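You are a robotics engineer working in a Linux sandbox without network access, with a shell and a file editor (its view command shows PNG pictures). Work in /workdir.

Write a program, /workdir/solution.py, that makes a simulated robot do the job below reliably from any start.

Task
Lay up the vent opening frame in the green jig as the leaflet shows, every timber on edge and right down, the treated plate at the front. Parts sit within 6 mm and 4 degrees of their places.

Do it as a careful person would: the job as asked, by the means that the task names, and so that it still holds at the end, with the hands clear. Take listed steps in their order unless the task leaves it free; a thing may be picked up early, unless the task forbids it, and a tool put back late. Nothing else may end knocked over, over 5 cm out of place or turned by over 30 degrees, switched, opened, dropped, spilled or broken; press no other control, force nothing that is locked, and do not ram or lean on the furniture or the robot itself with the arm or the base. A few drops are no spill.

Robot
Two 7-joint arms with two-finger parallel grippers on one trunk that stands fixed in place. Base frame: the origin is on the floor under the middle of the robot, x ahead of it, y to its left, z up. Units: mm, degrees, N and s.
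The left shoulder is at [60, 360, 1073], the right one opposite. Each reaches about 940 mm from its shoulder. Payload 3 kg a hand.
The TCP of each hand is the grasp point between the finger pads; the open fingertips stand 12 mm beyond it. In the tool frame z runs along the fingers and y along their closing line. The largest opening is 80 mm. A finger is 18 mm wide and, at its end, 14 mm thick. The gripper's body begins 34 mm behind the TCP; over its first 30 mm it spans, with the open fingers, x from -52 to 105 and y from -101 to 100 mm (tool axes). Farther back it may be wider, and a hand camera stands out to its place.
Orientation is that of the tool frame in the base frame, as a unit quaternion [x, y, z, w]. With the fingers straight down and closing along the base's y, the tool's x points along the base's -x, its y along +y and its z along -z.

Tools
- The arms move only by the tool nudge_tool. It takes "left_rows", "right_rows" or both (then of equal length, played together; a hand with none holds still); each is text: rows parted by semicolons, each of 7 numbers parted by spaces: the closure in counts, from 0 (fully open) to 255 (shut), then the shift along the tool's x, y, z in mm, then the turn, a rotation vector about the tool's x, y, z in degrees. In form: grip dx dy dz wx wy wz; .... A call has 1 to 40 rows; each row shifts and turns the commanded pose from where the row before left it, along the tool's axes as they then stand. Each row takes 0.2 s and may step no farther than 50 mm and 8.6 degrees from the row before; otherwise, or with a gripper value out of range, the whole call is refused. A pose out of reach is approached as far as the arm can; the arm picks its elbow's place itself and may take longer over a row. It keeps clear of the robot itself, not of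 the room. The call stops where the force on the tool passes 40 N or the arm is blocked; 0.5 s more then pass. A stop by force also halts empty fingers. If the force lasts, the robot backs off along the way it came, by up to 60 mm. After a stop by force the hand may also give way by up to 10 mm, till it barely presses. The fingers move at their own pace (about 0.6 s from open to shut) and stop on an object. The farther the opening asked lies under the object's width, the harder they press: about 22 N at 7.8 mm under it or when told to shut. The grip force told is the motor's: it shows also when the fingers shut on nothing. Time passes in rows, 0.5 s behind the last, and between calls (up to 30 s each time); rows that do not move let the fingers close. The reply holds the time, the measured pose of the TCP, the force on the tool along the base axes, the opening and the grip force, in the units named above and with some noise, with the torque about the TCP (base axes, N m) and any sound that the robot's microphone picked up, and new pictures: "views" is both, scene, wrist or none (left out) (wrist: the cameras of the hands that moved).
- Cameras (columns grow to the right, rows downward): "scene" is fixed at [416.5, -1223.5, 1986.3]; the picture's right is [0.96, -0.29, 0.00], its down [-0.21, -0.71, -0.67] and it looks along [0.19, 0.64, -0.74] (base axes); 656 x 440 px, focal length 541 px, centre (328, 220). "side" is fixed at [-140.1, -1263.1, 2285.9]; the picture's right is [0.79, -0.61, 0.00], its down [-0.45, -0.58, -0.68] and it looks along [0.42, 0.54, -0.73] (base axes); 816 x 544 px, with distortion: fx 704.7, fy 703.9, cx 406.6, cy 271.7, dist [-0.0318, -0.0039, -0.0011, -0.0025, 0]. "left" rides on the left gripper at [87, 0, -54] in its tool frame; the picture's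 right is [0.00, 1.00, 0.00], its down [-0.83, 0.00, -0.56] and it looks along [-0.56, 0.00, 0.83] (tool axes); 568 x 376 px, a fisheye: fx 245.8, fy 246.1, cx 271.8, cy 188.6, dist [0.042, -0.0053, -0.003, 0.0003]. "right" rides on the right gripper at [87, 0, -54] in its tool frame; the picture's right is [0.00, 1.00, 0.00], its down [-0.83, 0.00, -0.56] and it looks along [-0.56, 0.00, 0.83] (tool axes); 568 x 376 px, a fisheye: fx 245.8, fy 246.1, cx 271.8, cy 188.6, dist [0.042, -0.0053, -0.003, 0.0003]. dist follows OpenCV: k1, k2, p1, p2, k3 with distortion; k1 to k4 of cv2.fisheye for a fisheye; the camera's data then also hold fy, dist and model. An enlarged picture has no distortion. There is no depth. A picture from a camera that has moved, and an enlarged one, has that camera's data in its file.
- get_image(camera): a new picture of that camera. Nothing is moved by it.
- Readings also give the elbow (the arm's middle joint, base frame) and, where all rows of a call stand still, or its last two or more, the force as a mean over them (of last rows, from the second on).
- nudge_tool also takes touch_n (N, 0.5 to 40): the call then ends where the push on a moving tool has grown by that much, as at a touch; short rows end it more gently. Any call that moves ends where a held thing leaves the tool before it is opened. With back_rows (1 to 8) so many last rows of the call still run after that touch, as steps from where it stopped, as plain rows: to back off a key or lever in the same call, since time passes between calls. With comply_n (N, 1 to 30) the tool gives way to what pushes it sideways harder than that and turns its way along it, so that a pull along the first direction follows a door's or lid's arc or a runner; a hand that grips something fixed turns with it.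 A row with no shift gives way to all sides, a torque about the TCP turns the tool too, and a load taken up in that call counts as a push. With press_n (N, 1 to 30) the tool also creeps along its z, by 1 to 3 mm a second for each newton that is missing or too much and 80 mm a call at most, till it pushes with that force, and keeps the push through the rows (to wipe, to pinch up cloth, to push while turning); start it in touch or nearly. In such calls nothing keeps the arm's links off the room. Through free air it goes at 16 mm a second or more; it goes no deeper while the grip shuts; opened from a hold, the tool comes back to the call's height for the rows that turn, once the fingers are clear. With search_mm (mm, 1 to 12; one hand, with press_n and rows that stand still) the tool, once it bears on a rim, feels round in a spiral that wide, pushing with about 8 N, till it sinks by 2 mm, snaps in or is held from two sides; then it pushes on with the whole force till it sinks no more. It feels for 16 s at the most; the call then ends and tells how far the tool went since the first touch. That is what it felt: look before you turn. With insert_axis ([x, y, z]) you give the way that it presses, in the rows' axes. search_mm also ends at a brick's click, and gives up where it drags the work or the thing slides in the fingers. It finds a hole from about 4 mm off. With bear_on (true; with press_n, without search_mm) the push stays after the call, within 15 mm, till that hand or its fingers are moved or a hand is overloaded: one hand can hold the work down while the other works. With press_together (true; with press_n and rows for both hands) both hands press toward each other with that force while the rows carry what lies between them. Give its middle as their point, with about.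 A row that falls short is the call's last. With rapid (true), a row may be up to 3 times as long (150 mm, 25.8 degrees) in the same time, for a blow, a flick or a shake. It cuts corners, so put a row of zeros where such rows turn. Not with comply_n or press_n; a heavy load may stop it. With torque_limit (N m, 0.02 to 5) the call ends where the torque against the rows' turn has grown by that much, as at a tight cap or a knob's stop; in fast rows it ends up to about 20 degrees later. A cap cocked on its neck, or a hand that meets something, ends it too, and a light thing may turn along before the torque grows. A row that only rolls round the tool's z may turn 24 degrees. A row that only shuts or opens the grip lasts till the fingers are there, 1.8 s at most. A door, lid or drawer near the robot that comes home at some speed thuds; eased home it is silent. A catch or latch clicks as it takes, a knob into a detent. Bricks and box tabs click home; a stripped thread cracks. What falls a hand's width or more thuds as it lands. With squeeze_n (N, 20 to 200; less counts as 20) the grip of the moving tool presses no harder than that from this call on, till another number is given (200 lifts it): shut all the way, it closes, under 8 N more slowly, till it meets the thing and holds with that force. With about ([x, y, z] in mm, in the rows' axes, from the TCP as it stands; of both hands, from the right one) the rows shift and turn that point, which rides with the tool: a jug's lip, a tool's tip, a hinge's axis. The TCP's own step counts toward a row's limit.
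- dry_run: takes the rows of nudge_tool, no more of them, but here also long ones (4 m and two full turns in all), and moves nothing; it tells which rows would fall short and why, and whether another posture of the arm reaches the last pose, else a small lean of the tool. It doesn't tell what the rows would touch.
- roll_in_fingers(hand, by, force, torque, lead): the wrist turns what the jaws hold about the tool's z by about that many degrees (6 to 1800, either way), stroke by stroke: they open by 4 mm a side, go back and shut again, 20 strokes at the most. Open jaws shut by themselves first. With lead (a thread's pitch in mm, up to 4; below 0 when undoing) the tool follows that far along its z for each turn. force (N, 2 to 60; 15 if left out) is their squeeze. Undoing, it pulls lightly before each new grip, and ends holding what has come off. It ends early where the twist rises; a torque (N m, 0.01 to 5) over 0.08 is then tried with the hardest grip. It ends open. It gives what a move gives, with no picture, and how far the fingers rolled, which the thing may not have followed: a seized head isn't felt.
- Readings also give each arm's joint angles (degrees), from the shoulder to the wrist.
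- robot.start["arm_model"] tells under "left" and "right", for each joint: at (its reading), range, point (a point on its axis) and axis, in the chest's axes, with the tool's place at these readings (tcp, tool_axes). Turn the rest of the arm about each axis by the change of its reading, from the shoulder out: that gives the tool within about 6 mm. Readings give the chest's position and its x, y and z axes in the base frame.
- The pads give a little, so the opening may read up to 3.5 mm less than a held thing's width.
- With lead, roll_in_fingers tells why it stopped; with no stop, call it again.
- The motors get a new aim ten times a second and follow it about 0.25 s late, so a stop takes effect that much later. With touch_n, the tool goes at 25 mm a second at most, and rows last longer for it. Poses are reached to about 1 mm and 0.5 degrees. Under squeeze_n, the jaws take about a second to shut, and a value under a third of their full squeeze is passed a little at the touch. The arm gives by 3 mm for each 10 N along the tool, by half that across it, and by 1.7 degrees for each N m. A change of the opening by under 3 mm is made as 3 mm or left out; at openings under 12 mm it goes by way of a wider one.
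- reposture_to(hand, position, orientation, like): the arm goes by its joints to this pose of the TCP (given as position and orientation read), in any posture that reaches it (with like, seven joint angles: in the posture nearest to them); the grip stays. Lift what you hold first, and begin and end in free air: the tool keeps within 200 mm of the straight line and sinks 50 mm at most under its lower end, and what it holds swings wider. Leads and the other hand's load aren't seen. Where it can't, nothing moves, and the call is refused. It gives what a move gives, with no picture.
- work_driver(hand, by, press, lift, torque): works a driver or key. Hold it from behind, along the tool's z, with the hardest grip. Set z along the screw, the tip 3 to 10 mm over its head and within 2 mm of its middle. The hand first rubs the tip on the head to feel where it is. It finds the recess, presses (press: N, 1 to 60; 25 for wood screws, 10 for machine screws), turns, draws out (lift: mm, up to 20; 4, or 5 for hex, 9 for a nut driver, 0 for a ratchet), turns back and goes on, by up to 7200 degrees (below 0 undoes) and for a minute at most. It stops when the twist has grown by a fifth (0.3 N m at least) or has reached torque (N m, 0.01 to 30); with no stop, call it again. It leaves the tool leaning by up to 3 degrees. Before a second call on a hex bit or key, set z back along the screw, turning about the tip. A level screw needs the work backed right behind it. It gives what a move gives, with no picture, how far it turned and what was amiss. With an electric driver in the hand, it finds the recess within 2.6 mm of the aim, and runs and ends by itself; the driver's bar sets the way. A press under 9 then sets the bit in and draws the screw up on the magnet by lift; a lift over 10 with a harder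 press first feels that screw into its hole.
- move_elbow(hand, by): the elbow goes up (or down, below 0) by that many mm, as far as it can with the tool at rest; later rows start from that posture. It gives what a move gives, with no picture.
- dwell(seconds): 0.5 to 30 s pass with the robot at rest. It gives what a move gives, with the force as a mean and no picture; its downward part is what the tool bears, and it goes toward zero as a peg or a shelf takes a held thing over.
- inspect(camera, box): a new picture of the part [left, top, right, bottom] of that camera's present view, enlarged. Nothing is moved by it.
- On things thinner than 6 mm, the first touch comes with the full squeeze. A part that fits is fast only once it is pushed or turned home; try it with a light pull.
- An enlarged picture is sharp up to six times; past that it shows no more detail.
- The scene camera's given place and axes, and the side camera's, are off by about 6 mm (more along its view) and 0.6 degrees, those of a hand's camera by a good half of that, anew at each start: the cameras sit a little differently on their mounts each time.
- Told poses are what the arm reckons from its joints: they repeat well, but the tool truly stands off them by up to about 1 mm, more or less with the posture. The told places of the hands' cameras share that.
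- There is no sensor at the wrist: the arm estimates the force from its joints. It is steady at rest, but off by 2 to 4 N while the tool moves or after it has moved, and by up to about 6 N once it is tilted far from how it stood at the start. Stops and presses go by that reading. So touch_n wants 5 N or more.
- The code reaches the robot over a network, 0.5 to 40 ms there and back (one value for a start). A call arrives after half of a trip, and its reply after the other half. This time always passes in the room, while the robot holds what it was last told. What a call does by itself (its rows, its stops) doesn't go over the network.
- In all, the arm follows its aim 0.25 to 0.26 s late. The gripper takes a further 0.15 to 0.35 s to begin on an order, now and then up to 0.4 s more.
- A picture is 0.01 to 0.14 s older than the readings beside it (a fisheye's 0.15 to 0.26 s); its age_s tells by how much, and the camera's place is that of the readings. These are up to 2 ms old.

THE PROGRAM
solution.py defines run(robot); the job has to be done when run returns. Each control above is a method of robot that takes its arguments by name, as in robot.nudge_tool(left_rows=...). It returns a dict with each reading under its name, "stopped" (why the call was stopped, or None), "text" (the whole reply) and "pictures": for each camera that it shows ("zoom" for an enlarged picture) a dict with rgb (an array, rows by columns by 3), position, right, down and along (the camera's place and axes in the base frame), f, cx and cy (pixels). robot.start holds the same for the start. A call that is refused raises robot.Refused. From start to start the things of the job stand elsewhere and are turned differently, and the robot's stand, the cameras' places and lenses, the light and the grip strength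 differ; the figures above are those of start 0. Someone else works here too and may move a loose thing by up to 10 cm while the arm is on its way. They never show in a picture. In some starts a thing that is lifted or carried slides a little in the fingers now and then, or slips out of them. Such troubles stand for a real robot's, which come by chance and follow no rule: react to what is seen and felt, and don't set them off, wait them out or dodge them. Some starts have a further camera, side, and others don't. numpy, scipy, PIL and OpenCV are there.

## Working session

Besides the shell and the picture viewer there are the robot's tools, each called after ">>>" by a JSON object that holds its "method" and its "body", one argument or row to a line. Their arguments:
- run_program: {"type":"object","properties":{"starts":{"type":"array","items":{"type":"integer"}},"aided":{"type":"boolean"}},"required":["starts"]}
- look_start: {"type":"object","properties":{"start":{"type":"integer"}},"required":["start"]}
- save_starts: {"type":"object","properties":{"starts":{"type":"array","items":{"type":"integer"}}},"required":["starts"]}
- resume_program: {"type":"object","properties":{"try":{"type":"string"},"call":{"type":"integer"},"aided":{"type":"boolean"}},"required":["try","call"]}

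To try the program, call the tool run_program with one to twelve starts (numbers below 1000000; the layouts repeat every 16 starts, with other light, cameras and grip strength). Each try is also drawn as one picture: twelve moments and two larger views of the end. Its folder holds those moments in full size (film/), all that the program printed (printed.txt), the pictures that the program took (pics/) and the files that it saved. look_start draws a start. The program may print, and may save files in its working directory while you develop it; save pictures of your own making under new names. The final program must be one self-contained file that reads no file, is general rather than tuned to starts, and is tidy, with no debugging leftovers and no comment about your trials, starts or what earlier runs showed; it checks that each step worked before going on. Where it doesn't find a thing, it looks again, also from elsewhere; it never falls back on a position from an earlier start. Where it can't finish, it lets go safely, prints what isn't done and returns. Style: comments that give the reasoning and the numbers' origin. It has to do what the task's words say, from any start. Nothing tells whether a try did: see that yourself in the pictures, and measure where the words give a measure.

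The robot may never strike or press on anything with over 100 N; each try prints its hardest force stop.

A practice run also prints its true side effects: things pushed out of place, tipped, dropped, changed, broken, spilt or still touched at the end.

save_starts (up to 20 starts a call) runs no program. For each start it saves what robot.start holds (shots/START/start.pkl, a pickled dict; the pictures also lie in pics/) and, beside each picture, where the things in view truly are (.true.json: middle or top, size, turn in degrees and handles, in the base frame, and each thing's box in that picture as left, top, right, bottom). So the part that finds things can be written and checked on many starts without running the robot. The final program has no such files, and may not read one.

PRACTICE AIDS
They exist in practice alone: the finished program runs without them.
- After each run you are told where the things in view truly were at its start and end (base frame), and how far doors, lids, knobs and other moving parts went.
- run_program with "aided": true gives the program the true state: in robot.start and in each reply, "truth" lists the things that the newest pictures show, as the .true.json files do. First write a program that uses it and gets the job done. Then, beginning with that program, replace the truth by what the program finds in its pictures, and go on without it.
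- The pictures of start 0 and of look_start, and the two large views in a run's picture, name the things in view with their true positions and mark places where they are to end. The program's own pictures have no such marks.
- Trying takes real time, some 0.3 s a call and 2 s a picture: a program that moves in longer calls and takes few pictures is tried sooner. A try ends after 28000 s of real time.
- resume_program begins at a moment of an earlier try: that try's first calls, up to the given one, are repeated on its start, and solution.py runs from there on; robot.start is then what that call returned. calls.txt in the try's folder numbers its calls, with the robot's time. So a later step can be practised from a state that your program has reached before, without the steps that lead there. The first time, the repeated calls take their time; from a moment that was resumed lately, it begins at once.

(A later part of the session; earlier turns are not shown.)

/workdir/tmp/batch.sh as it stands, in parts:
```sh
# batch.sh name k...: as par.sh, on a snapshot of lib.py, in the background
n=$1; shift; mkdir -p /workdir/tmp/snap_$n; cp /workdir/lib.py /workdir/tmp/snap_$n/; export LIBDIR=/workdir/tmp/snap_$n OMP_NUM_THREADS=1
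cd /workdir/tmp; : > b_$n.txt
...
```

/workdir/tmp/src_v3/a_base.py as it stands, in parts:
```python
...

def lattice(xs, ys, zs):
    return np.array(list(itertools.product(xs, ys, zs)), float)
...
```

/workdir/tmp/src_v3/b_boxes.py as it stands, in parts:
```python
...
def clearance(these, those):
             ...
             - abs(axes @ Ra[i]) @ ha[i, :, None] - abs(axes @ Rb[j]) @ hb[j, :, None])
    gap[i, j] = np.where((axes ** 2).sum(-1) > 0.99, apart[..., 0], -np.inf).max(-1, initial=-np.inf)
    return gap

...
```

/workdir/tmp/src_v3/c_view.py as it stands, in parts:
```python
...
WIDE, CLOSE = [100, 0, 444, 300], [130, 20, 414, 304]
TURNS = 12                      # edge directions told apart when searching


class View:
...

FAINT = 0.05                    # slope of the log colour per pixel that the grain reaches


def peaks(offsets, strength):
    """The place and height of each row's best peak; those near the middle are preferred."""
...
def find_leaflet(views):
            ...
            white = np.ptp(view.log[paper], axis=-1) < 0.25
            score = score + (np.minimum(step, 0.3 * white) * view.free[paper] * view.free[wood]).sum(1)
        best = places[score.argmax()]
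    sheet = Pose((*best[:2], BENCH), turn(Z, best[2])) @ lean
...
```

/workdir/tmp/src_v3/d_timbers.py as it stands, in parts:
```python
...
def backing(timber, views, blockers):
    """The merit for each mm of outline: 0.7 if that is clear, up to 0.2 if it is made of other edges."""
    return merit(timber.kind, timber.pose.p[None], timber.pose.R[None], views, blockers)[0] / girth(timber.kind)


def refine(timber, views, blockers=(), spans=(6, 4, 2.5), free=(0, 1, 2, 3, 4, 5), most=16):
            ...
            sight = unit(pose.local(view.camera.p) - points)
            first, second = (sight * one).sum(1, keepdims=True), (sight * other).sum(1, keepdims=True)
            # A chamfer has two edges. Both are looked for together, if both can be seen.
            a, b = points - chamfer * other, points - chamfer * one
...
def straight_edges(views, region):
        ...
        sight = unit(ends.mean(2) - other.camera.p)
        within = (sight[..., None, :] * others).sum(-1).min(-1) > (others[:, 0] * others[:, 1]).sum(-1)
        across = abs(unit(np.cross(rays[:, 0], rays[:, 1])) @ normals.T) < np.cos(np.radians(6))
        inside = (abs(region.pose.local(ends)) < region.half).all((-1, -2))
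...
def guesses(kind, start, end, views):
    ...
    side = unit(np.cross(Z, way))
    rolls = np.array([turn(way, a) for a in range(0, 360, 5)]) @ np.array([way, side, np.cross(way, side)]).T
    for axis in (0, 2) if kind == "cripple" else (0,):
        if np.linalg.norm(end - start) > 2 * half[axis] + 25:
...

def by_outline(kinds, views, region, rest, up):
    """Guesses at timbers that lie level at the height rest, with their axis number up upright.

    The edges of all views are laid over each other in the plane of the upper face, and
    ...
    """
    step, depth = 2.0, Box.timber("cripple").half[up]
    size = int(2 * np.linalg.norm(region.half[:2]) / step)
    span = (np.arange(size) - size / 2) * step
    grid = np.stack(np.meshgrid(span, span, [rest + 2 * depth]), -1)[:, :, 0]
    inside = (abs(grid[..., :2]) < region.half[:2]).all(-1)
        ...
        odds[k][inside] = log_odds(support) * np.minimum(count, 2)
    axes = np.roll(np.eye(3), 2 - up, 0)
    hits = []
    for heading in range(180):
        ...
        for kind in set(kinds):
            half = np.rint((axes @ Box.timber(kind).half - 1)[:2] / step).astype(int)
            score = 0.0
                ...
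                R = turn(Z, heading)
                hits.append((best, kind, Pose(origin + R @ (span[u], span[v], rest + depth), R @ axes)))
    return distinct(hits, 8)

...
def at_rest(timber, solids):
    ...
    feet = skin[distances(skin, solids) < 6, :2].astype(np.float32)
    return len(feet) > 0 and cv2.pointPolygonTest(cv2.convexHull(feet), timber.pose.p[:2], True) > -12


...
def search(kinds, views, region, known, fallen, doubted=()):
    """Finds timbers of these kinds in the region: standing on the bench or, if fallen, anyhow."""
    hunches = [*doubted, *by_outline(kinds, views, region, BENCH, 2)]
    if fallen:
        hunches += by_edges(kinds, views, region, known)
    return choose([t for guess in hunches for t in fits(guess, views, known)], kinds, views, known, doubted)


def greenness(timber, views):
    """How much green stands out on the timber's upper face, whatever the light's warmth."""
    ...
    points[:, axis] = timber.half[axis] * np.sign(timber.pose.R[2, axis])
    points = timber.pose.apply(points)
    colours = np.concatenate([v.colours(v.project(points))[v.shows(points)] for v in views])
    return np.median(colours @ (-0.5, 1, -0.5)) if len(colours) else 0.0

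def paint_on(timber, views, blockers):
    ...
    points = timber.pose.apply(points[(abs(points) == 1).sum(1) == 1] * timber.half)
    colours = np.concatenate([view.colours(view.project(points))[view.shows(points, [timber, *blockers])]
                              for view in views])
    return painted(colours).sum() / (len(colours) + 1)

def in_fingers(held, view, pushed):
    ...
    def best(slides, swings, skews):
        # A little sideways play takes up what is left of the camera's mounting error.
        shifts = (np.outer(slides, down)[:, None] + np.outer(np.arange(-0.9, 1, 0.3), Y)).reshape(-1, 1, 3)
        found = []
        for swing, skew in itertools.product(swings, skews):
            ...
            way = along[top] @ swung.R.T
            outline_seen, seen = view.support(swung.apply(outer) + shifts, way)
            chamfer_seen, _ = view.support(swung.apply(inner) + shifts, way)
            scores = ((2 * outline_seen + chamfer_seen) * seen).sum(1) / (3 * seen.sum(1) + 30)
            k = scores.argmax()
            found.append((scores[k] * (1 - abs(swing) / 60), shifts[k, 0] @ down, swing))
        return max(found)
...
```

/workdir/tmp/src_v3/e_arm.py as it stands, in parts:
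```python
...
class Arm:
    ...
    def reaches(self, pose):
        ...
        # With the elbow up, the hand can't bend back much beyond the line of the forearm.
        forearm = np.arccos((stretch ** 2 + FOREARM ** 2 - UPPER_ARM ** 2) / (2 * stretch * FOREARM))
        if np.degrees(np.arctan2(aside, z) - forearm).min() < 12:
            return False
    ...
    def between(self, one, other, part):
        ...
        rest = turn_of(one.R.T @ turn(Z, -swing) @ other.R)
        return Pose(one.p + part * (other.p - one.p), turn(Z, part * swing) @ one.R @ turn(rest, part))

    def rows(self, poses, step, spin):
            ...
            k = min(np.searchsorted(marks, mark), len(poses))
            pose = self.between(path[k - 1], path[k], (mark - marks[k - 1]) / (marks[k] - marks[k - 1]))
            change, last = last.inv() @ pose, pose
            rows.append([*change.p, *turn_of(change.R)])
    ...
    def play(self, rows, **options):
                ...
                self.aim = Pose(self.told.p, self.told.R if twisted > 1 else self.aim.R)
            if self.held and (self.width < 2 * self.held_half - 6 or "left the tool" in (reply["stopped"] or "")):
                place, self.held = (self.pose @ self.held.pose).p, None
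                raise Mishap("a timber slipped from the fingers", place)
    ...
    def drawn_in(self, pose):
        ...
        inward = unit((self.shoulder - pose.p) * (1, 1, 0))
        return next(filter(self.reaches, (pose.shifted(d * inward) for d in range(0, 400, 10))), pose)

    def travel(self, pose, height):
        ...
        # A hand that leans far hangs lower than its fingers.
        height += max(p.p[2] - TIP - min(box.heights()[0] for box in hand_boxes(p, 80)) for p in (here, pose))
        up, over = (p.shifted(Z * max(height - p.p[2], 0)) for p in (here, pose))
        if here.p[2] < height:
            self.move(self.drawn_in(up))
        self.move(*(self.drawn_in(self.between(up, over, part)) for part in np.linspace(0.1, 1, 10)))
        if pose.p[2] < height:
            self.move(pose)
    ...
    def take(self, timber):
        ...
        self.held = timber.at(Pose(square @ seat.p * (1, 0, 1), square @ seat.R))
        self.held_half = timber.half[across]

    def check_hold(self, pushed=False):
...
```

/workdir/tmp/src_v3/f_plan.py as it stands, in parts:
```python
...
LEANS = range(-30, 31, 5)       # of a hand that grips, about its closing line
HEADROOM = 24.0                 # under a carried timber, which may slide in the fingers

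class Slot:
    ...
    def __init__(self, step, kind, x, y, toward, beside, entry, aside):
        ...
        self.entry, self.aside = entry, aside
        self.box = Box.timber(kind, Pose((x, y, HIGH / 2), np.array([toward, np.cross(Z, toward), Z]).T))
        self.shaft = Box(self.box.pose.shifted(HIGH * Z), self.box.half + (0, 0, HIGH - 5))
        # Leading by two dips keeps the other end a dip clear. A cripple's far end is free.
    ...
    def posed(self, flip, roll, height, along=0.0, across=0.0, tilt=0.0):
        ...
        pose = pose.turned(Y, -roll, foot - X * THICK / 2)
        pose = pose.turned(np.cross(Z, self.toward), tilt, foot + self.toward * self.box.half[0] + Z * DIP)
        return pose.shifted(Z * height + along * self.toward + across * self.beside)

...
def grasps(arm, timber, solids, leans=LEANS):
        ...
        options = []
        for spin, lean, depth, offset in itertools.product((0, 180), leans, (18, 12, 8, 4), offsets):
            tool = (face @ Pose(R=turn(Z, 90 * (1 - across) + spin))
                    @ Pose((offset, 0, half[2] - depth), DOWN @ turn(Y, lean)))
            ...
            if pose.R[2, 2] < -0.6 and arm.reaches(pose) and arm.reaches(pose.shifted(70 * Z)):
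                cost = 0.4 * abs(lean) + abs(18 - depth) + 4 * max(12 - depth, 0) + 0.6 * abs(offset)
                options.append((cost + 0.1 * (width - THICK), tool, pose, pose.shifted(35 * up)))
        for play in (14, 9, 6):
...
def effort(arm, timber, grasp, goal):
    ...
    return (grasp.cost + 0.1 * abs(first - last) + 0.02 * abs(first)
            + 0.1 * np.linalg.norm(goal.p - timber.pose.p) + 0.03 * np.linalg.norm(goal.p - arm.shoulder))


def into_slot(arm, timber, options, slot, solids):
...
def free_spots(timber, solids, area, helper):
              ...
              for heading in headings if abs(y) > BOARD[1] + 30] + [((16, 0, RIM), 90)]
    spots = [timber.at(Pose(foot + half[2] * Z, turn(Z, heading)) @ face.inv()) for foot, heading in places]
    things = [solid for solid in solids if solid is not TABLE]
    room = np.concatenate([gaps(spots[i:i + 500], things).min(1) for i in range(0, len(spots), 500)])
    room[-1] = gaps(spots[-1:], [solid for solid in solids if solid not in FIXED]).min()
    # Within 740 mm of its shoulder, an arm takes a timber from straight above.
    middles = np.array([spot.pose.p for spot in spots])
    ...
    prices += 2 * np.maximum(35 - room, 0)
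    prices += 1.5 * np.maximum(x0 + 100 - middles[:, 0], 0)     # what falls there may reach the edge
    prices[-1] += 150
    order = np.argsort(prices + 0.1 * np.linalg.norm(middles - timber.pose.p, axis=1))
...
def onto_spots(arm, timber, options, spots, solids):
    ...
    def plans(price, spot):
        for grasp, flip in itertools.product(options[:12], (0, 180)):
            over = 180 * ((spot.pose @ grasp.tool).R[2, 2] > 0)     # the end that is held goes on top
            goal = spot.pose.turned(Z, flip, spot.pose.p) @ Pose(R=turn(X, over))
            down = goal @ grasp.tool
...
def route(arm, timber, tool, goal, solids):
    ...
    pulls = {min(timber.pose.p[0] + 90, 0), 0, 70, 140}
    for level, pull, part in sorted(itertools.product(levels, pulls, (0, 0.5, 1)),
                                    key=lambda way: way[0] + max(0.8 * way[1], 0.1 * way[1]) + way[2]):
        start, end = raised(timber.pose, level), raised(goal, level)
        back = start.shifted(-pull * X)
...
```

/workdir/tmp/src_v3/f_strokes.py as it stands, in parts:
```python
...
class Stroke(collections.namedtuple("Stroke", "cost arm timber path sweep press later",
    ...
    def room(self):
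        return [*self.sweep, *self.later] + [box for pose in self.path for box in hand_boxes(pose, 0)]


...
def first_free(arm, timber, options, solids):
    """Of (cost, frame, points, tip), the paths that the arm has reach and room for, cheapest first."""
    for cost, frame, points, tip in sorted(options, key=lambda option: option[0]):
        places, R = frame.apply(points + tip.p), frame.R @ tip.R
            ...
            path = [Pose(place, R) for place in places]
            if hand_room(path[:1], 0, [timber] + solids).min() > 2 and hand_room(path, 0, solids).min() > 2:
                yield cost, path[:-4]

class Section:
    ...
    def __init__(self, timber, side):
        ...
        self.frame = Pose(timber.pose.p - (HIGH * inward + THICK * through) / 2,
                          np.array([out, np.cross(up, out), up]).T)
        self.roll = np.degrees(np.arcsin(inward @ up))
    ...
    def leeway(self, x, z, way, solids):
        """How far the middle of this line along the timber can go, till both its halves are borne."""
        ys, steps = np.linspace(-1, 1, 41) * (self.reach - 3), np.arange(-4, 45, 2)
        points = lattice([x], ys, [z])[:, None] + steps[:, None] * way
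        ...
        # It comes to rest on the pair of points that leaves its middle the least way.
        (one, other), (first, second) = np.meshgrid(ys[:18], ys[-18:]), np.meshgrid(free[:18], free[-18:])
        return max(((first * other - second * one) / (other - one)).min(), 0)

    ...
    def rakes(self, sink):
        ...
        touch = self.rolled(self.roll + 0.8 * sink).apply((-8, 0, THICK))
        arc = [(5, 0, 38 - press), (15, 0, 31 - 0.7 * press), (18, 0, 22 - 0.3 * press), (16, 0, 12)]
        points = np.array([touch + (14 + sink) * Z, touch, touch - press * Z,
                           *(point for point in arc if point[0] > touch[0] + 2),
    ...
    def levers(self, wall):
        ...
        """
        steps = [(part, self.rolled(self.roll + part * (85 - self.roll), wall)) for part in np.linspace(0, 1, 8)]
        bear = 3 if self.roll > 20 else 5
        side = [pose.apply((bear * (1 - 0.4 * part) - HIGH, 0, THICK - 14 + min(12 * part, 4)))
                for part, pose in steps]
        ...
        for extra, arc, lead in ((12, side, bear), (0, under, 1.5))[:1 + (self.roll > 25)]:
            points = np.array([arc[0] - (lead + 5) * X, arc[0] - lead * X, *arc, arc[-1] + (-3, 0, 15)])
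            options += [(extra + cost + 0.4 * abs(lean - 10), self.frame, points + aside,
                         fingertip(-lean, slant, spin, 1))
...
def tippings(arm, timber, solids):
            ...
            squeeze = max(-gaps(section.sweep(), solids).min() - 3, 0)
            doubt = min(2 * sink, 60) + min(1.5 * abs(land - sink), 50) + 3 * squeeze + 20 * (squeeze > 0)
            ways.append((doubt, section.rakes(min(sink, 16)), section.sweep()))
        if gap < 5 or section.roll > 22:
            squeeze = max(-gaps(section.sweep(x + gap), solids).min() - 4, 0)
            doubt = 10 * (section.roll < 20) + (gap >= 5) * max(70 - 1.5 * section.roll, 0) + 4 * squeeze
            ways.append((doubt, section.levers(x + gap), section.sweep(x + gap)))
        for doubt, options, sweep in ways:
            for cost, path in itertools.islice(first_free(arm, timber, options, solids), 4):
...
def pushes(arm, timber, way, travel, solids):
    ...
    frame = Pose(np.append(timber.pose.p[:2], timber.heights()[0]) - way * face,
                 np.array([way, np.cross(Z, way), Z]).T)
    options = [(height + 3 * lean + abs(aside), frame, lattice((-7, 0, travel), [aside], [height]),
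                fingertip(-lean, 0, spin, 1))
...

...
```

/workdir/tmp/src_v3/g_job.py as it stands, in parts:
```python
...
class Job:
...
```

```bash
cd /workdir; cat > tmp/ed.py <<'EOF'
def edit(name,*pairs):
    p=f'/workdir/src/{name}.py'; s=open(p).read()
    for a,b in zip(pairs[::2],pairs[1::2]):
        if s.count(a)!=1: print('NOMATCH',name,s.count(a),a[:80]); continue
        s=s.replace(a,b)
    open(p,'w').write(s)
EOF
cat > tmp/e1.py <<'EOF'
from ed import edit
edit('b_boxes',
'''    gap[i, j] = np.where((axes ** 2).sum(-1) > 0.99, apart[..., 0], -np.inf).max(-1, initial=-np.inf)
''','''    proper = (axes ** 2).sum(-1) > 0.99     # parallel edges give no axis
    gap[i, j] = np.where(proper, apart[..., 0], -np.inf).max(-1, initial=-np.inf)
''')
edit('c_view',
'''            score = score + (np.minimum(step, 0.3 * white) * view.free[paper] * view.free[wood]).sum(1)
''','''            shown = view.free[paper] * view.free[wood]
            score = score + (np.minimum(step, 0.3 * white) * shown).sum(1)
''',
'''TURNS = 12                      # edge directions told apart when searching
''','''TURNS = 12                      # edge directions told apart when searching
FAINT = 0.05                    # slope of the log colour per pixel that the grain reaches
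''',
'''FAINT = 0.05                    # slope of the log colour per pixel that the grain reaches


def peaks''','''def peaks''')
edit('d_timbers',
'''    """The merit for each mm of outline: 0.7 if that is clear, up to 0.2 if it is made of other edges."""
    return merit(timber.kind, timber.pose.p[None], timber.pose.R[None], views, blockers)[0] / girth(timber.kind)
''','''    """The merit for each mm of outline: 0.7 if it is clear, up to 0.2 if made of other edges."""
    kind, pose = timber.kind, timber.pose
    return merit(kind, pose.p[None], pose.R[None], views, blockers)[0] / girth(kind)
''',
'''            first, second = (sight * one).sum(1, keepdims=True), (sight * other).sum(1, keepdims=True)
''','''            first, second = ((sight * face).sum(1, keepdims=True) for face in (one, other))
''',
'''        within = (sight[..., None, :] * others).sum(-1).min(-1) > (others[:, 0] * others[:, 1]).sum(-1)
''','''        spread = (others[:, 0] * others[:, 1]).sum(-1)
        within = (sight[..., None, :] * others).sum(-1).min(-1) > spread
''',
'''    rolls = np.array([turn(way, a) for a in range(0, 360, 5)]) @ np.array([way, side, np.cross(way, side)]).T
''','''    rolls = np.array([turn(way, roll) @ axes_from(way, side) for roll in range(0, 360, 5)])
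''',
'''                hits.append((best, kind, Pose(origin + R @ (span[u], span[v], rest + depth), R @ axes)))
''','''                middle = origin + R @ (span[u], span[v], BENCH + HIGH / 2)
                hits.append((best, kind, Pose(middle, R)))
''',
'''def by_outline(kinds, views, region, rest, up):
    """Guesses at timbers that lie level at the height rest, with their axis number up upright.
''','''def by_outline(kinds, views, region):
    """Guesses at timbers that stand on the bench.
''',
'''    step, depth = 2.0, Box.timber("cripple").half[up]
''','''    step = 2.0
''',
"[rest + 2 * depth]","[BENCH + HIGH]",
'''    axes = np.roll(np.eye(3), 2 - up, 0)
    hits = []''','''    hits = []''',
"np.rint((axes @ Box.timber(kind).half - 1)[:2] / step)","np.rint((Box.timber(kind).half[:2] - 1) / step)",
"by_outline(kinds, views, region, BENCH, 2)","by_outline(kinds, views, region)",
'''    return len(feet) > 0 and cv2.pointPolygonTest(cv2.convexHull(feet), timber.pose.p[:2], True) > -12
''','''    middle = timber.pose.p[:2]
    return len(feet) > 0 and cv2.pointPolygonTest(cv2.convexHull(feet), middle, True) > -12
''',
'''    return choose([t for guess in hunches for t in fits(guess, views, known)], kinds, views, known, doubted)
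''','''    candidates = [timber for guess in hunches for timber in fits(guess, views, known)]
    return choose(candidates, kinds, views, known, doubted)
''',
'''    colours = np.concatenate([view.colours(view.project(points))[view.shows(points, [timber, *blockers])]
                              for view in views])
''','''    colours = colours_at(points, views, [timber, *blockers])
''',
'''def greenness(timber, views):''','''def colours_at(points, views, blockers=()):
    return np.concatenate([view.colours(view.project(points))[view.shows(points, blockers)]
                           for view in views])


def greenness(timber, views):''',
'''    points = timber.pose.apply(points)
    colours = np.concatenate([v.colours(v.project(points))[v.shows(points)] for v in views])
''','''    colours = colours_at(timber.pose.apply(points), views)
''',
'''        shifts = (np.outer(slides, down)[:, None] + np.outer(np.arange(-0.9, 1, 0.3), Y)).reshape(-1, 1, 3)
''','''        play = np.outer(np.arange(-0.9, 1, 0.3), Y)
        moves = (np.outer(slides, down)[:, None] + play).reshape(-1, 1, 3)
''',
"swung.apply(outer) + shifts","swung.apply(outer) + moves","swung.apply(inner) + shifts","swung.apply(inner) + moves","shifts[k, 0] @ down","moves[k, 0] @ down")
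edit('a_base',
'''def lattice(''','''def axes_from(x, y):
    return np.array([x, y, np.cross(x, y)]).T


def lattice(''')
edit('e_arm',
'''        forearm = np.arccos((stretch ** 2 + FOREARM ** 2 - UPPER_ARM ** 2) / (2 * stretch * FOREARM))
        if np.degrees(np.arctan2(aside, z) - forearm).min() < 12:''',
'''        cosine = (stretch ** 2 + FOREARM ** 2 - UPPER_ARM ** 2) / (2 * stretch * FOREARM)
        if np.degrees(np.arctan2(aside, z) - np.arccos(cosine)).min() < 12:''',
'''        return Pose(one.p + part * (other.p - one.p), turn(Z, part * swing) @ one.R @ turn(rest, part))
''','''        R = turn(Z, part * swing) @ one.R @ turn(rest, part)
        return Pose(one.p + part * (other.p - one.p), R)
''',
'''            pose = self.between(path[k - 1], path[k], (mark - marks[k - 1]) / (marks[k] - marks[k - 1]))
''','''            part = (mark - marks[k - 1]) / (marks[k] - marks[k - 1])
            pose = self.between(path[k - 1], path[k], part)
''',
'''            if self.held and (self.width < 2 * self.held_half - 6 or "left the tool" in (reply["stopped"] or "")):
''','''            gone = "left the tool" in (reply["stopped"] or "")
            if self.held and (gone or self.width < self.held.extent(Y) - 6):
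''',
'''        self.held_half = timber.half[across]
''','',
'''        return next(filter(self.reaches, (pose.shifted(d * inward) for d in range(0, 400, 10))), pose)
''','''        nearer = (pose.shifted(pull * inward) for pull in range(0, 400, 10))
        return next(filter(self.reaches, nearer), pose)
''',
'''        height += max(p.p[2] - TIP - min(box.heights()[0] for box in hand_boxes(p, 80)) for p in (here, pose))
''','''        height += max(p.p[2] - TIP - box.heights()[0]
                      for p in (here, pose) for box in hand_boxes(p, 80))
''',
'''        self.move(*(self.drawn_in(self.between(up, over, part)) for part in np.linspace(0.1, 1, 10)))
''','''        way = (self.between(up, over, part) for part in np.linspace(0.1, 1, 10))
        self.move(*map(self.drawn_in, way))
''')
edit('f_plan',
'''        self.box = Box.timber(kind, Pose((x, y, HIGH / 2), np.array([toward, np.cross(Z, toward), Z]).T))
''','''        self.sideways = np.cross(Z, toward)
        self.box = Box.timber(kind, Pose((x, y, HIGH / 2), axes_from(toward, self.sideways)))
''',
'''        pose = pose.turned(np.cross(Z, self.toward), tilt, foot + self.toward * self.box.half[0] + Z * DIP)
''','''        pose = pose.turned(self.sideways, tilt, foot + self.toward * self.box.half[0] + Z * DIP)
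''',
'''        for spin, lean, depth, offset in itertools.product((0, 180), leans, (18, 12, 8, 4), offsets):
''','''        for spin, lean, depth, offset in itertools.product((0, 180), leans, DEPTHS, offsets):
''',
'''HEADROOM = 24.0''','''DEPTHS = (18, 12, 8, 4)         # of its TCP under the top of the timber
HEADROOM = 24.0''',
'''                cost = 0.4 * abs(lean) + abs(18 - depth) + 4 * max(12 - depth, 0) + 0.6 * abs(offset)
''','''                cost = 0.4 * abs(lean) + 18 - depth + 4 * max(12 - depth, 0) + 0.6 * abs(offset)
''',
'''            + 0.1 * np.linalg.norm(goal.p - timber.pose.p) + 0.03 * np.linalg.norm(goal.p - arm.shoulder))
''','''            + 0.1 * np.linalg.norm(goal.p - timber.pose.p)
            + 0.03 * np.linalg.norm(goal.p - arm.shoulder))
''',
'''    spots = [timber.at(Pose(foot + half[2] * Z, turn(Z, heading)) @ face.inv()) for foot, heading in places]
''','''    spots = [timber.at(Pose(foot + half[2] * Z, turn(Z, heading)) @ face.inv())
             for foot, heading in places]
''',
'''    room = np.concatenate([gaps(spots[i:i + 500], things).min(1) for i in range(0, len(spots), 500)])
''','''    room = np.concatenate([gaps(spots[i:i + 500], things).min(1)
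                           for i in range(0, len(spots), 500)])
''',
'''    prices += 1.5 * np.maximum(x0 + 100 - middles[:, 0], 0)     # what falls there may reach the edge
''','''    prices += 1.5 * np.maximum(x0 + 100 - middles[:, 0], 0)     # a fall there may end on the floor
''',
'''            over = 180 * ((spot.pose @ grasp.tool).R[2, 2] > 0)     # the end that is held goes on top
''','''            over = 180 * ((spot.pose @ grasp.tool).R[2, 2] > 0)     # the held end goes on top
''',
'''    for level, pull, part in sorted(itertools.product(levels, pulls, (0, 0.5, 1)),
                                    key=lambda way: way[0] + max(0.8 * way[1], 0.1 * way[1]) + way[2]):
''','''    ways = [(level + max(0.8 * pull, 0.1 * pull) + part, level, pull, part)
            for level, pull, part in itertools.product(levels, pulls, (0, 0.5, 1))]
    for _, level, pull, part in sorted(ways):
''')
edit('f_strokes',
'''        return [*self.sweep, *self.later] + [box for pose in self.path for box in hand_boxes(pose, 0)]
''','''        hand = [box for pose in self.path for box in hand_boxes(pose, 0)]
        return [*self.sweep, *self.later, *hand]
''',
'''    """Of (cost, frame, points, tip), the paths that the arm has reach and room for, cheapest first."""
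''','''    """Of (cost, frame, points, tip), the paths with reach and room enough, cheapest first."""
''',
'''            if hand_room(path[:1], 0, [timber] + solids).min() > 2 and hand_room(path, 0, solids).min() > 2:
''','''            if hand_room(path[:1], 0, [timber]).min() > 2 and hand_room(path, 0, solids).min() > 2:
''',
'''        """How far the middle of this line along the timber can go, till both its halves are borne."""
''','''        """How far this line along the timber can go, till both its halves are borne."""
''',
'''        (one, other), (first, second) = np.meshgrid(ys[:18], ys[-18:]), np.meshgrid(free[:18], free[-18:])
''','''        (one, other), (first, second) = (np.meshgrid(a[:18], a[-18:]) for a in (ys, free))
''',
'''        arc = [(5, 0, 38 - press), (15, 0, 31 - 0.7 * press), (18, 0, 22 - 0.3 * press), (16, 0, 12)]
''','''        arc = [(x, 0, z - part * press)
               for x, z, part in ((5, 38, 1), (15, 31, 0.7), (18, 22, 0.3), (16, 12, 0))]
''',
'''        steps = [(part, self.rolled(self.roll + part * (85 - self.roll), wall)) for part in np.linspace(0, 1, 8)]
''','''        steps = [(part, self.rolled(self.roll + part * (85 - self.roll), wall))
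                 for part in np.linspace(0, 1, 8)]
''',
'''            points = np.array([arc[0] - (lead + 5) * X, arc[0] - lead * X, *arc, arc[-1] + (-3, 0, 15)])
''','''            touch = arc[0] - lead * X
            points = np.array([touch - 5 * X, touch, *arc, arc[-1] + (-3, 0, 15)])
''',
'''            doubt = min(2 * sink, 60) + min(1.5 * abs(land - sink), 50) + 3 * squeeze + 20 * (squeeze > 0)
''','''            doubt = min(2 * sink, 60) + min(1.5 * abs(land - sink), 50)
            doubt += 3 * squeeze + 20 * (squeeze > 0)
''',
'''            doubt = 10 * (section.roll < 20) + (gap >= 5) * max(70 - 1.5 * section.roll, 0) + 4 * squeeze
''','''            doubt = 10 * (section.roll < 20) + (gap >= 5) * max(70 - 1.5 * section.roll, 0)
            doubt += 4 * squeeze
''',
'''                 np.array([way, np.cross(Z, way), Z]).T)
''','''                 axes_from(way, np.cross(Z, way)))
''',
'''               for height in range(20, 70, 4) for lean in (0, 8, 16) for aside in (0, 6, -6) for spin in (0, 180)]
''','''               for height in range(20, 70, 4) for lean in (0, 8, 16)
               for aside in (0, 6, -6) for spin in (0, 180)]
''',
'''    lengthwise = abs(way @ timber.pose.R[:, 0]) > 0.7
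''','''    parts = (0, -0.5, 0.5, -0.85, 0.85) if abs(way @ timber.pose.R[:, 0]) > 0.7 else (0,)
''',
'''            (0, -0.5, 0.5, -0.85, 0.85)[:1 + 4 * lengthwise], (0, 90, 180, 270), (0, -15, 15, -30, 30), SLANTS[:2]):
''','''            parts, (0, 90, 180, 270), (0, -15, 15, -30, 30), SLANTS[:2]):
''',
'''        options.append((20 * abs(part) + 0.5 * abs(lean), frame, points, fingertip(lean, slant, 0, np.sign(lean))))
''','''        tip = fingertip(lean, slant, 0, np.sign(lean))
        options.append((20 * abs(part) + 0.5 * abs(lean), frame, points, tip))
''',
'''            way = max(way, timber.pose.R[:, 0] * np.sign(way @ timber.pose.R[:, 0]), key=lambda v: v[2])
''','''            along = timber.pose.R[:, 0] * np.sign(way @ timber.pose.R[:, 0])
            way = along if along[2] > 0 else way
''',
'''        blocked = gaps([timber.shifted(travel * way + 4 * Z) for travel in travels], solids).min(1) < -1
''','''        slid = [timber.shifted(travel * way + 4 * Z) for travel in travels]
        blocked = gaps(slid, solids).min(1) < -1
''',
'''                          np.array([out, np.cross(up, out), up]).T)''','''                          axes_from(out, np.cross(up, out)))''')
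edit('g_job',
'''        eyes = [foot + (x, y, 400) for x, y in ((-110, -90), (50, -80), (-20, 0), (50, 80), (-110, 90))]
''','''        eyes = [foot + (x, y, 400) for x, y in
                ((-110, -90), (50, -80), (-20, 0), (50, 80), (-110, 90))]
''',
'''            self.timbers += search(self.missing(), views, region, [self.leaflet, *self.timbers], True, self.lost)
''','''            known = [self.leaflet, *self.timbers]
            self.timbers += search(self.missing(), views, region, known, True, self.lost)
''',
'''                covered = timber in doubted or gaps([timber.shifted(40 * Z)], self.timbers).min() < -5
                if covered and self.recheck(timber, views) is not False:
''','''                covered = gaps([timber.shifted(40 * Z)], self.timbers).min() < -5
                if (covered or timber in doubted) and self.recheck(timber, views) is not False:
''',
'''        for other in sorted(places, key=lambda p: np.linalg.norm(p - (0 if place is None else place))):
''','''        places.sort(key=lambda other: np.linalg.norm(other - (0 if place is None else place)))
        for other in places:
''',
'''        sideways = np.cross(Z, slot.toward)
''','',
"miss * sideways","miss * slot.sideways",
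'''            arm.move(at(slot.entry + DIP + 4, -4, -slot.aside, slot.tilt), step=15)
            deep = slot.entry - DIP
            stopped = arm.feel(at(deep, -4, -slot.aside, slot.tilt), at(deep, 2.5, -slot.aside, slot.tilt),
                               at(deep, 2.5, -slot.aside, 0), at(deep - 5, snug, -slot.aside, 0),
                               at(deep - 8, snug, 0.5, 0), force=25, step=3, spin=0.6)
''','''            arm.move(at(clear, -4, off, slot.tilt), step=15)
            stopped = arm.feel(at(deep, -4, off, slot.tilt), at(deep, 2.5, off, slot.tilt),
                               at(deep, 2.5, off, 0), at(deep - 5, snug, off, 0),
                               at(deep - 8, snug, 0.5, 0), force=25, step=3, spin=0.6)
''',
'''        shift = np.zeros(3)
''','''        clear, deep, off = slot.entry + DIP + 4, slot.entry - DIP, -slot.aside
        shift = np.zeros(3)
''',
'''                if arm.carried().pose.p[2] - HIGH / 2 < height + plan.roll / 3 + (22 if snug else 6):
''','''                left = arm.carried().pose.p[2] - HIGH / 2 - height - plan.roll / 3
                if left < (22 if snug else 6):
''',
"Z * (slot.entry + DIP + 4 - arm.carried().heights()[0])","Z * (clear - arm.carried().heights()[0])",
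'''        arm.move(arm.pose.shifted(-6 * slot.home), arm.pose.shifted(90 * Z - 6 * slot.home), step=15)
''','''        back = arm.pose.shifted(-6 * slot.home)
        arm.move(back, back.shifted(90 * Z), step=15)
''',
'''        views = [arm.look(middle + side * 60 * across + height * Z, top, self.height()) for side in (-1, 1)]
''','''        eyes = [middle + side * 60 * across + height * Z for side in (-1, 1)]
        views = [arm.look(eye, top, self.height()) for eye in eyes]
''',
'''        """An extra cost for a move like one that has been made before, so that others get a turn."""
''','''        """An extra cost for a move like one made before, so that others get a turn."""
''',
'''        return sum(45 * np.exp(-np.linalg.norm(tool.p - made.p) / 100 - np.linalg.norm(tool.R - made.R) / 2
''','''        return sum(45 * np.exp(-np.linalg.norm(tool.p - made.p) / 100
                               - np.linalg.norm(tool.R - made.R) / 2
''',
'''        spots = free_spots(timber.at(Pose(timber.pose.p)) if stand else timber, solids + keep, self.area, helper)
        plans = [plan for arm, found in options for plan in onto_spots(arm, timber, found, spots, solids)]
''','''        after = timber.at(Pose(timber.pose.p)) if stand else timber
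        spots = free_spots(after, solids + keep, self.area, helper)
        plans = [plan for arm, found in options
                 for plan in onto_spots(arm, timber, found, spots, solids)]
''',
'''        """A move that brings a direct one nearer: to stand the timber up, hand it over or slide it."""
''','''        """A move that leads to a direct one: to stand the timber up, hand it over or slide it."""
''',
'''        gripped = grip(timber)
''','''        def useful(spot):
            if fallen:
                return self.tipping(spot, solids)
            return any(self.slot_plans(spot, slots, solids))

        gripped = grip(timber)
''',
'''            return slots and self.put_aside(timber, solids, keep, helper, lambda spot: (
                self.tipping(spot, solids) if fallen else any(self.slot_plans(spot, slots, solids))))
''','''            return slots and self.put_aside(timber, solids, keep, helper, useful)
''',
'''            move = self.best_stroke(s for arm in self.arms for s in slide(arm, timber, way, travel, solids))
''','''            move = self.best_stroke(slide, timber, way, travel, solids)
''',
'''    def best_stroke(self, strokes):
        """The cheapest of the strokes that keep the timber on the bench and off the leaflet."""
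''','''    def best_stroke(self, strokes, *how):
        """The cheapest of these strokes that keeps the timber on the bench and off the leaflet."""
''',
'''        best = cheapest(stroke._replace(cost=stroke.cost + self.worn(stroke)) for stroke in strokes
''','''        best = cheapest(stroke._replace(cost=stroke.cost + self.worn(stroke))
                        for arm in self.arms for stroke in strokes(arm, *how)
''',
"self.best_stroke(s for arm in self.arms for s in tippings(arm, timber, solids))","self.best_stroke(tippings, timber, solids)",
'''                stroke = self.best_stroke(s for arm in self.arms for s in pushes(
                    arm, timber, slot.home, short + 3, self.solids(timber)))
''','''                stroke = self.best_stroke(pushes, timber, slot.home, short + 3, self.solids(timber))
''',
'''        """The next move for one of the timbers, or else for as few as can be of those in its way."""
''','''        """The next move for one of the timbers, or else for the fewest that are in its way."""
''',
'''        for gone in (list(some) for size in range(4) for some in itertools.combinations(near[:6], size)):
''','''        sets = [list(some) for size in range(4) for some in itertools.combinations(near[:6], size)]
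        for gone in sets:
''',
'''            if gaps([timber], shafts).min() < -2.5 or (timber.tilt() > 6 and gaps([timber], FRAME).min() < 0):
                wanted = timber.kind == slots[0].kind
                move = wanted and self.solve([timber], slots, shafts) or self.solve([timber], [], shafts)
''','''            fallen_in = timber.tilt() > 6 and gaps([timber], FRAME).min() < 0
            if fallen_in or gaps([timber], shafts).min() < -2.5:
                move = (timber.kind == slots[0].kind and self.solve([timber], slots, shafts)
                        or self.solve([timber], [], shafts))
''',
'''            if timber.kind == "cripple" and not any(grasps(arm, timber, FIXED + FRAME) for arm in self.arms):
''','''            if timber.kind == "cripple" and not any(
                    grasps(arm, timber, FIXED + FRAME) for arm in self.arms):
''',
'"""Fills the slots. Sixteen moves do it when nothing goes wrong."""','"""Fills the slots, which takes 17 to 19 moves when nothing goes wrong."""')
EOF
cd tmp; python e1.py; cd ..; ./build.sh; for f in src/*.py; do awk -v f=$(basename $f) 'length>100{print f":"NR": "$0}' $f; done | cut -c1-175; grep -n "held_half\|by_outline\|best_stroke(" tmp/*.py t_*.py | grep -v "^tmp/e1\|solution" | cut -c1-120
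```

```text
tmp/lib_keep.py:625:def by_outline(kinds, views, region, rest, up):
tmp/lib_keep.py:749:    hunches = [*hunches, *by_outline(kinds, views, region, BENCH, 2)]
tmp/lib_keep.py:928:            if self.held and (self.width < 2 * self.held_half - 6 or "left the tool" in (reply["stop
tmp/lib_keep.py:1026:        self.held_half = timber.half[across]
tmp/lib_keep.py:1834:    def best_stroke(self, strokes):
tmp/lib_keep.py:1869:        return self.best_stroke(s for arm in self.arms for s in tippings(arm, timber, solids))
tmp/lib_keep.py:1895:            move = self.best_stroke(s for arm in self.arms for s in slide(arm, timber, way, travel,
tmp/lib_keep.py:1930:                stroke = self.best_stroke(s for arm in self.arms for s in pushes(
```

```bash
cd /workdir; cat > tmp/unused.py <<'EOF'
import ast,re,collections
s=open('/workdir/lib.py').read(); t=ast.parse(s)
words=collections.Counter(re.findall(r'\w+',re.sub(r'""".*?"""|#.*?\n','\n',s,flags=re.S)))
for n in ast.walk(t):
    if isinstance(n,(ast.FunctionDef,ast.ClassDef)) and words[n.name]<2 and not n.name.startswith('__'): print('unused def',n.name)
    if isinstance(n,ast.FunctionDef):
        st={x.id for x in ast.walk(n) if isinstance(x,ast.Name) and isinstance(x.ctx,ast.Store)}|{a.arg for a in n.args.args}
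        ld={x.id for x in ast.walk(n) if isinstance(x,ast.Name) and isinstance(x.ctx,ast.Load)}
        if st-ld-{'_','self'}: print(n.name,st-ld-{'_','self'})
for n in t.body:
    if isinstance(n,ast.Assign):
        for x in ast.walk(n):
            if isinstance(x,ast.Name) and isinstance(x.ctx,ast.Store) and words[x.id]<2: print('unused const',x.id)
for a in set(re.findall(r'self\.(\w+)',s)):
    if len(re.findall(r'\.'+a+r'\b',s))<2 and words[a]<2: print('attr',a)
EOF
python tmp/unused.py; export OMP_NUM_THREADS=1; (python t_sur.py 0 0 3 9 13 2>&1 | tail -5 > tmp/o0.txt & cd tmp; python m_base.py 2 13 > o1.txt 2>&1; wait); cat tmp/o0.txt tmp/o1.txt; cp tmp/keep/states*.pkl tmp/; wc -w tmp/todo.txt
```

```text
unused def run
3 l 6 5 sol 0.71 | hea 0.81 | kin 0.72 | jac 0.70 | jac 0.64 | cri 0.79
9 r 6 5 top 0.85 | hea 0.82 | kin 0.84 | sil 0.66 | cri 0.87 | cri 0.80
9 l 6 5 kin 0.85 | cri 0.79 | hea 0.80 | jac 0.68 | sol 0.67 | jac 0.60
13 r 6 5 hea 0.87 | kin 0.87 | cri 0.85 | top 0.78 | cri 0.76 | sil 0.70
13 l 6 5 sol 0.79 | hea 0.84 | kin 0.76 | jac 0.78 | jac 0.68 | cri 0.84
2 12 18 666s sim 56s real peak 10 [] 0
13 12 19 694s sim 51s real peak 14 [] 0
300 tmp/todo.txt
```

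```bash
cd /workdir; echo "_S.update(drops=3,moves=1,chance={'':0.3}); MOVES=50" > tmp/x.py; ./build.sh tmp/dbg.py tmp/x.py; (NP=1 nohup sh tmp/batch.sh c8 $(cat tmp/todo.txt) > /dev/null 2>&1 &)
```

```text
(no output)
```

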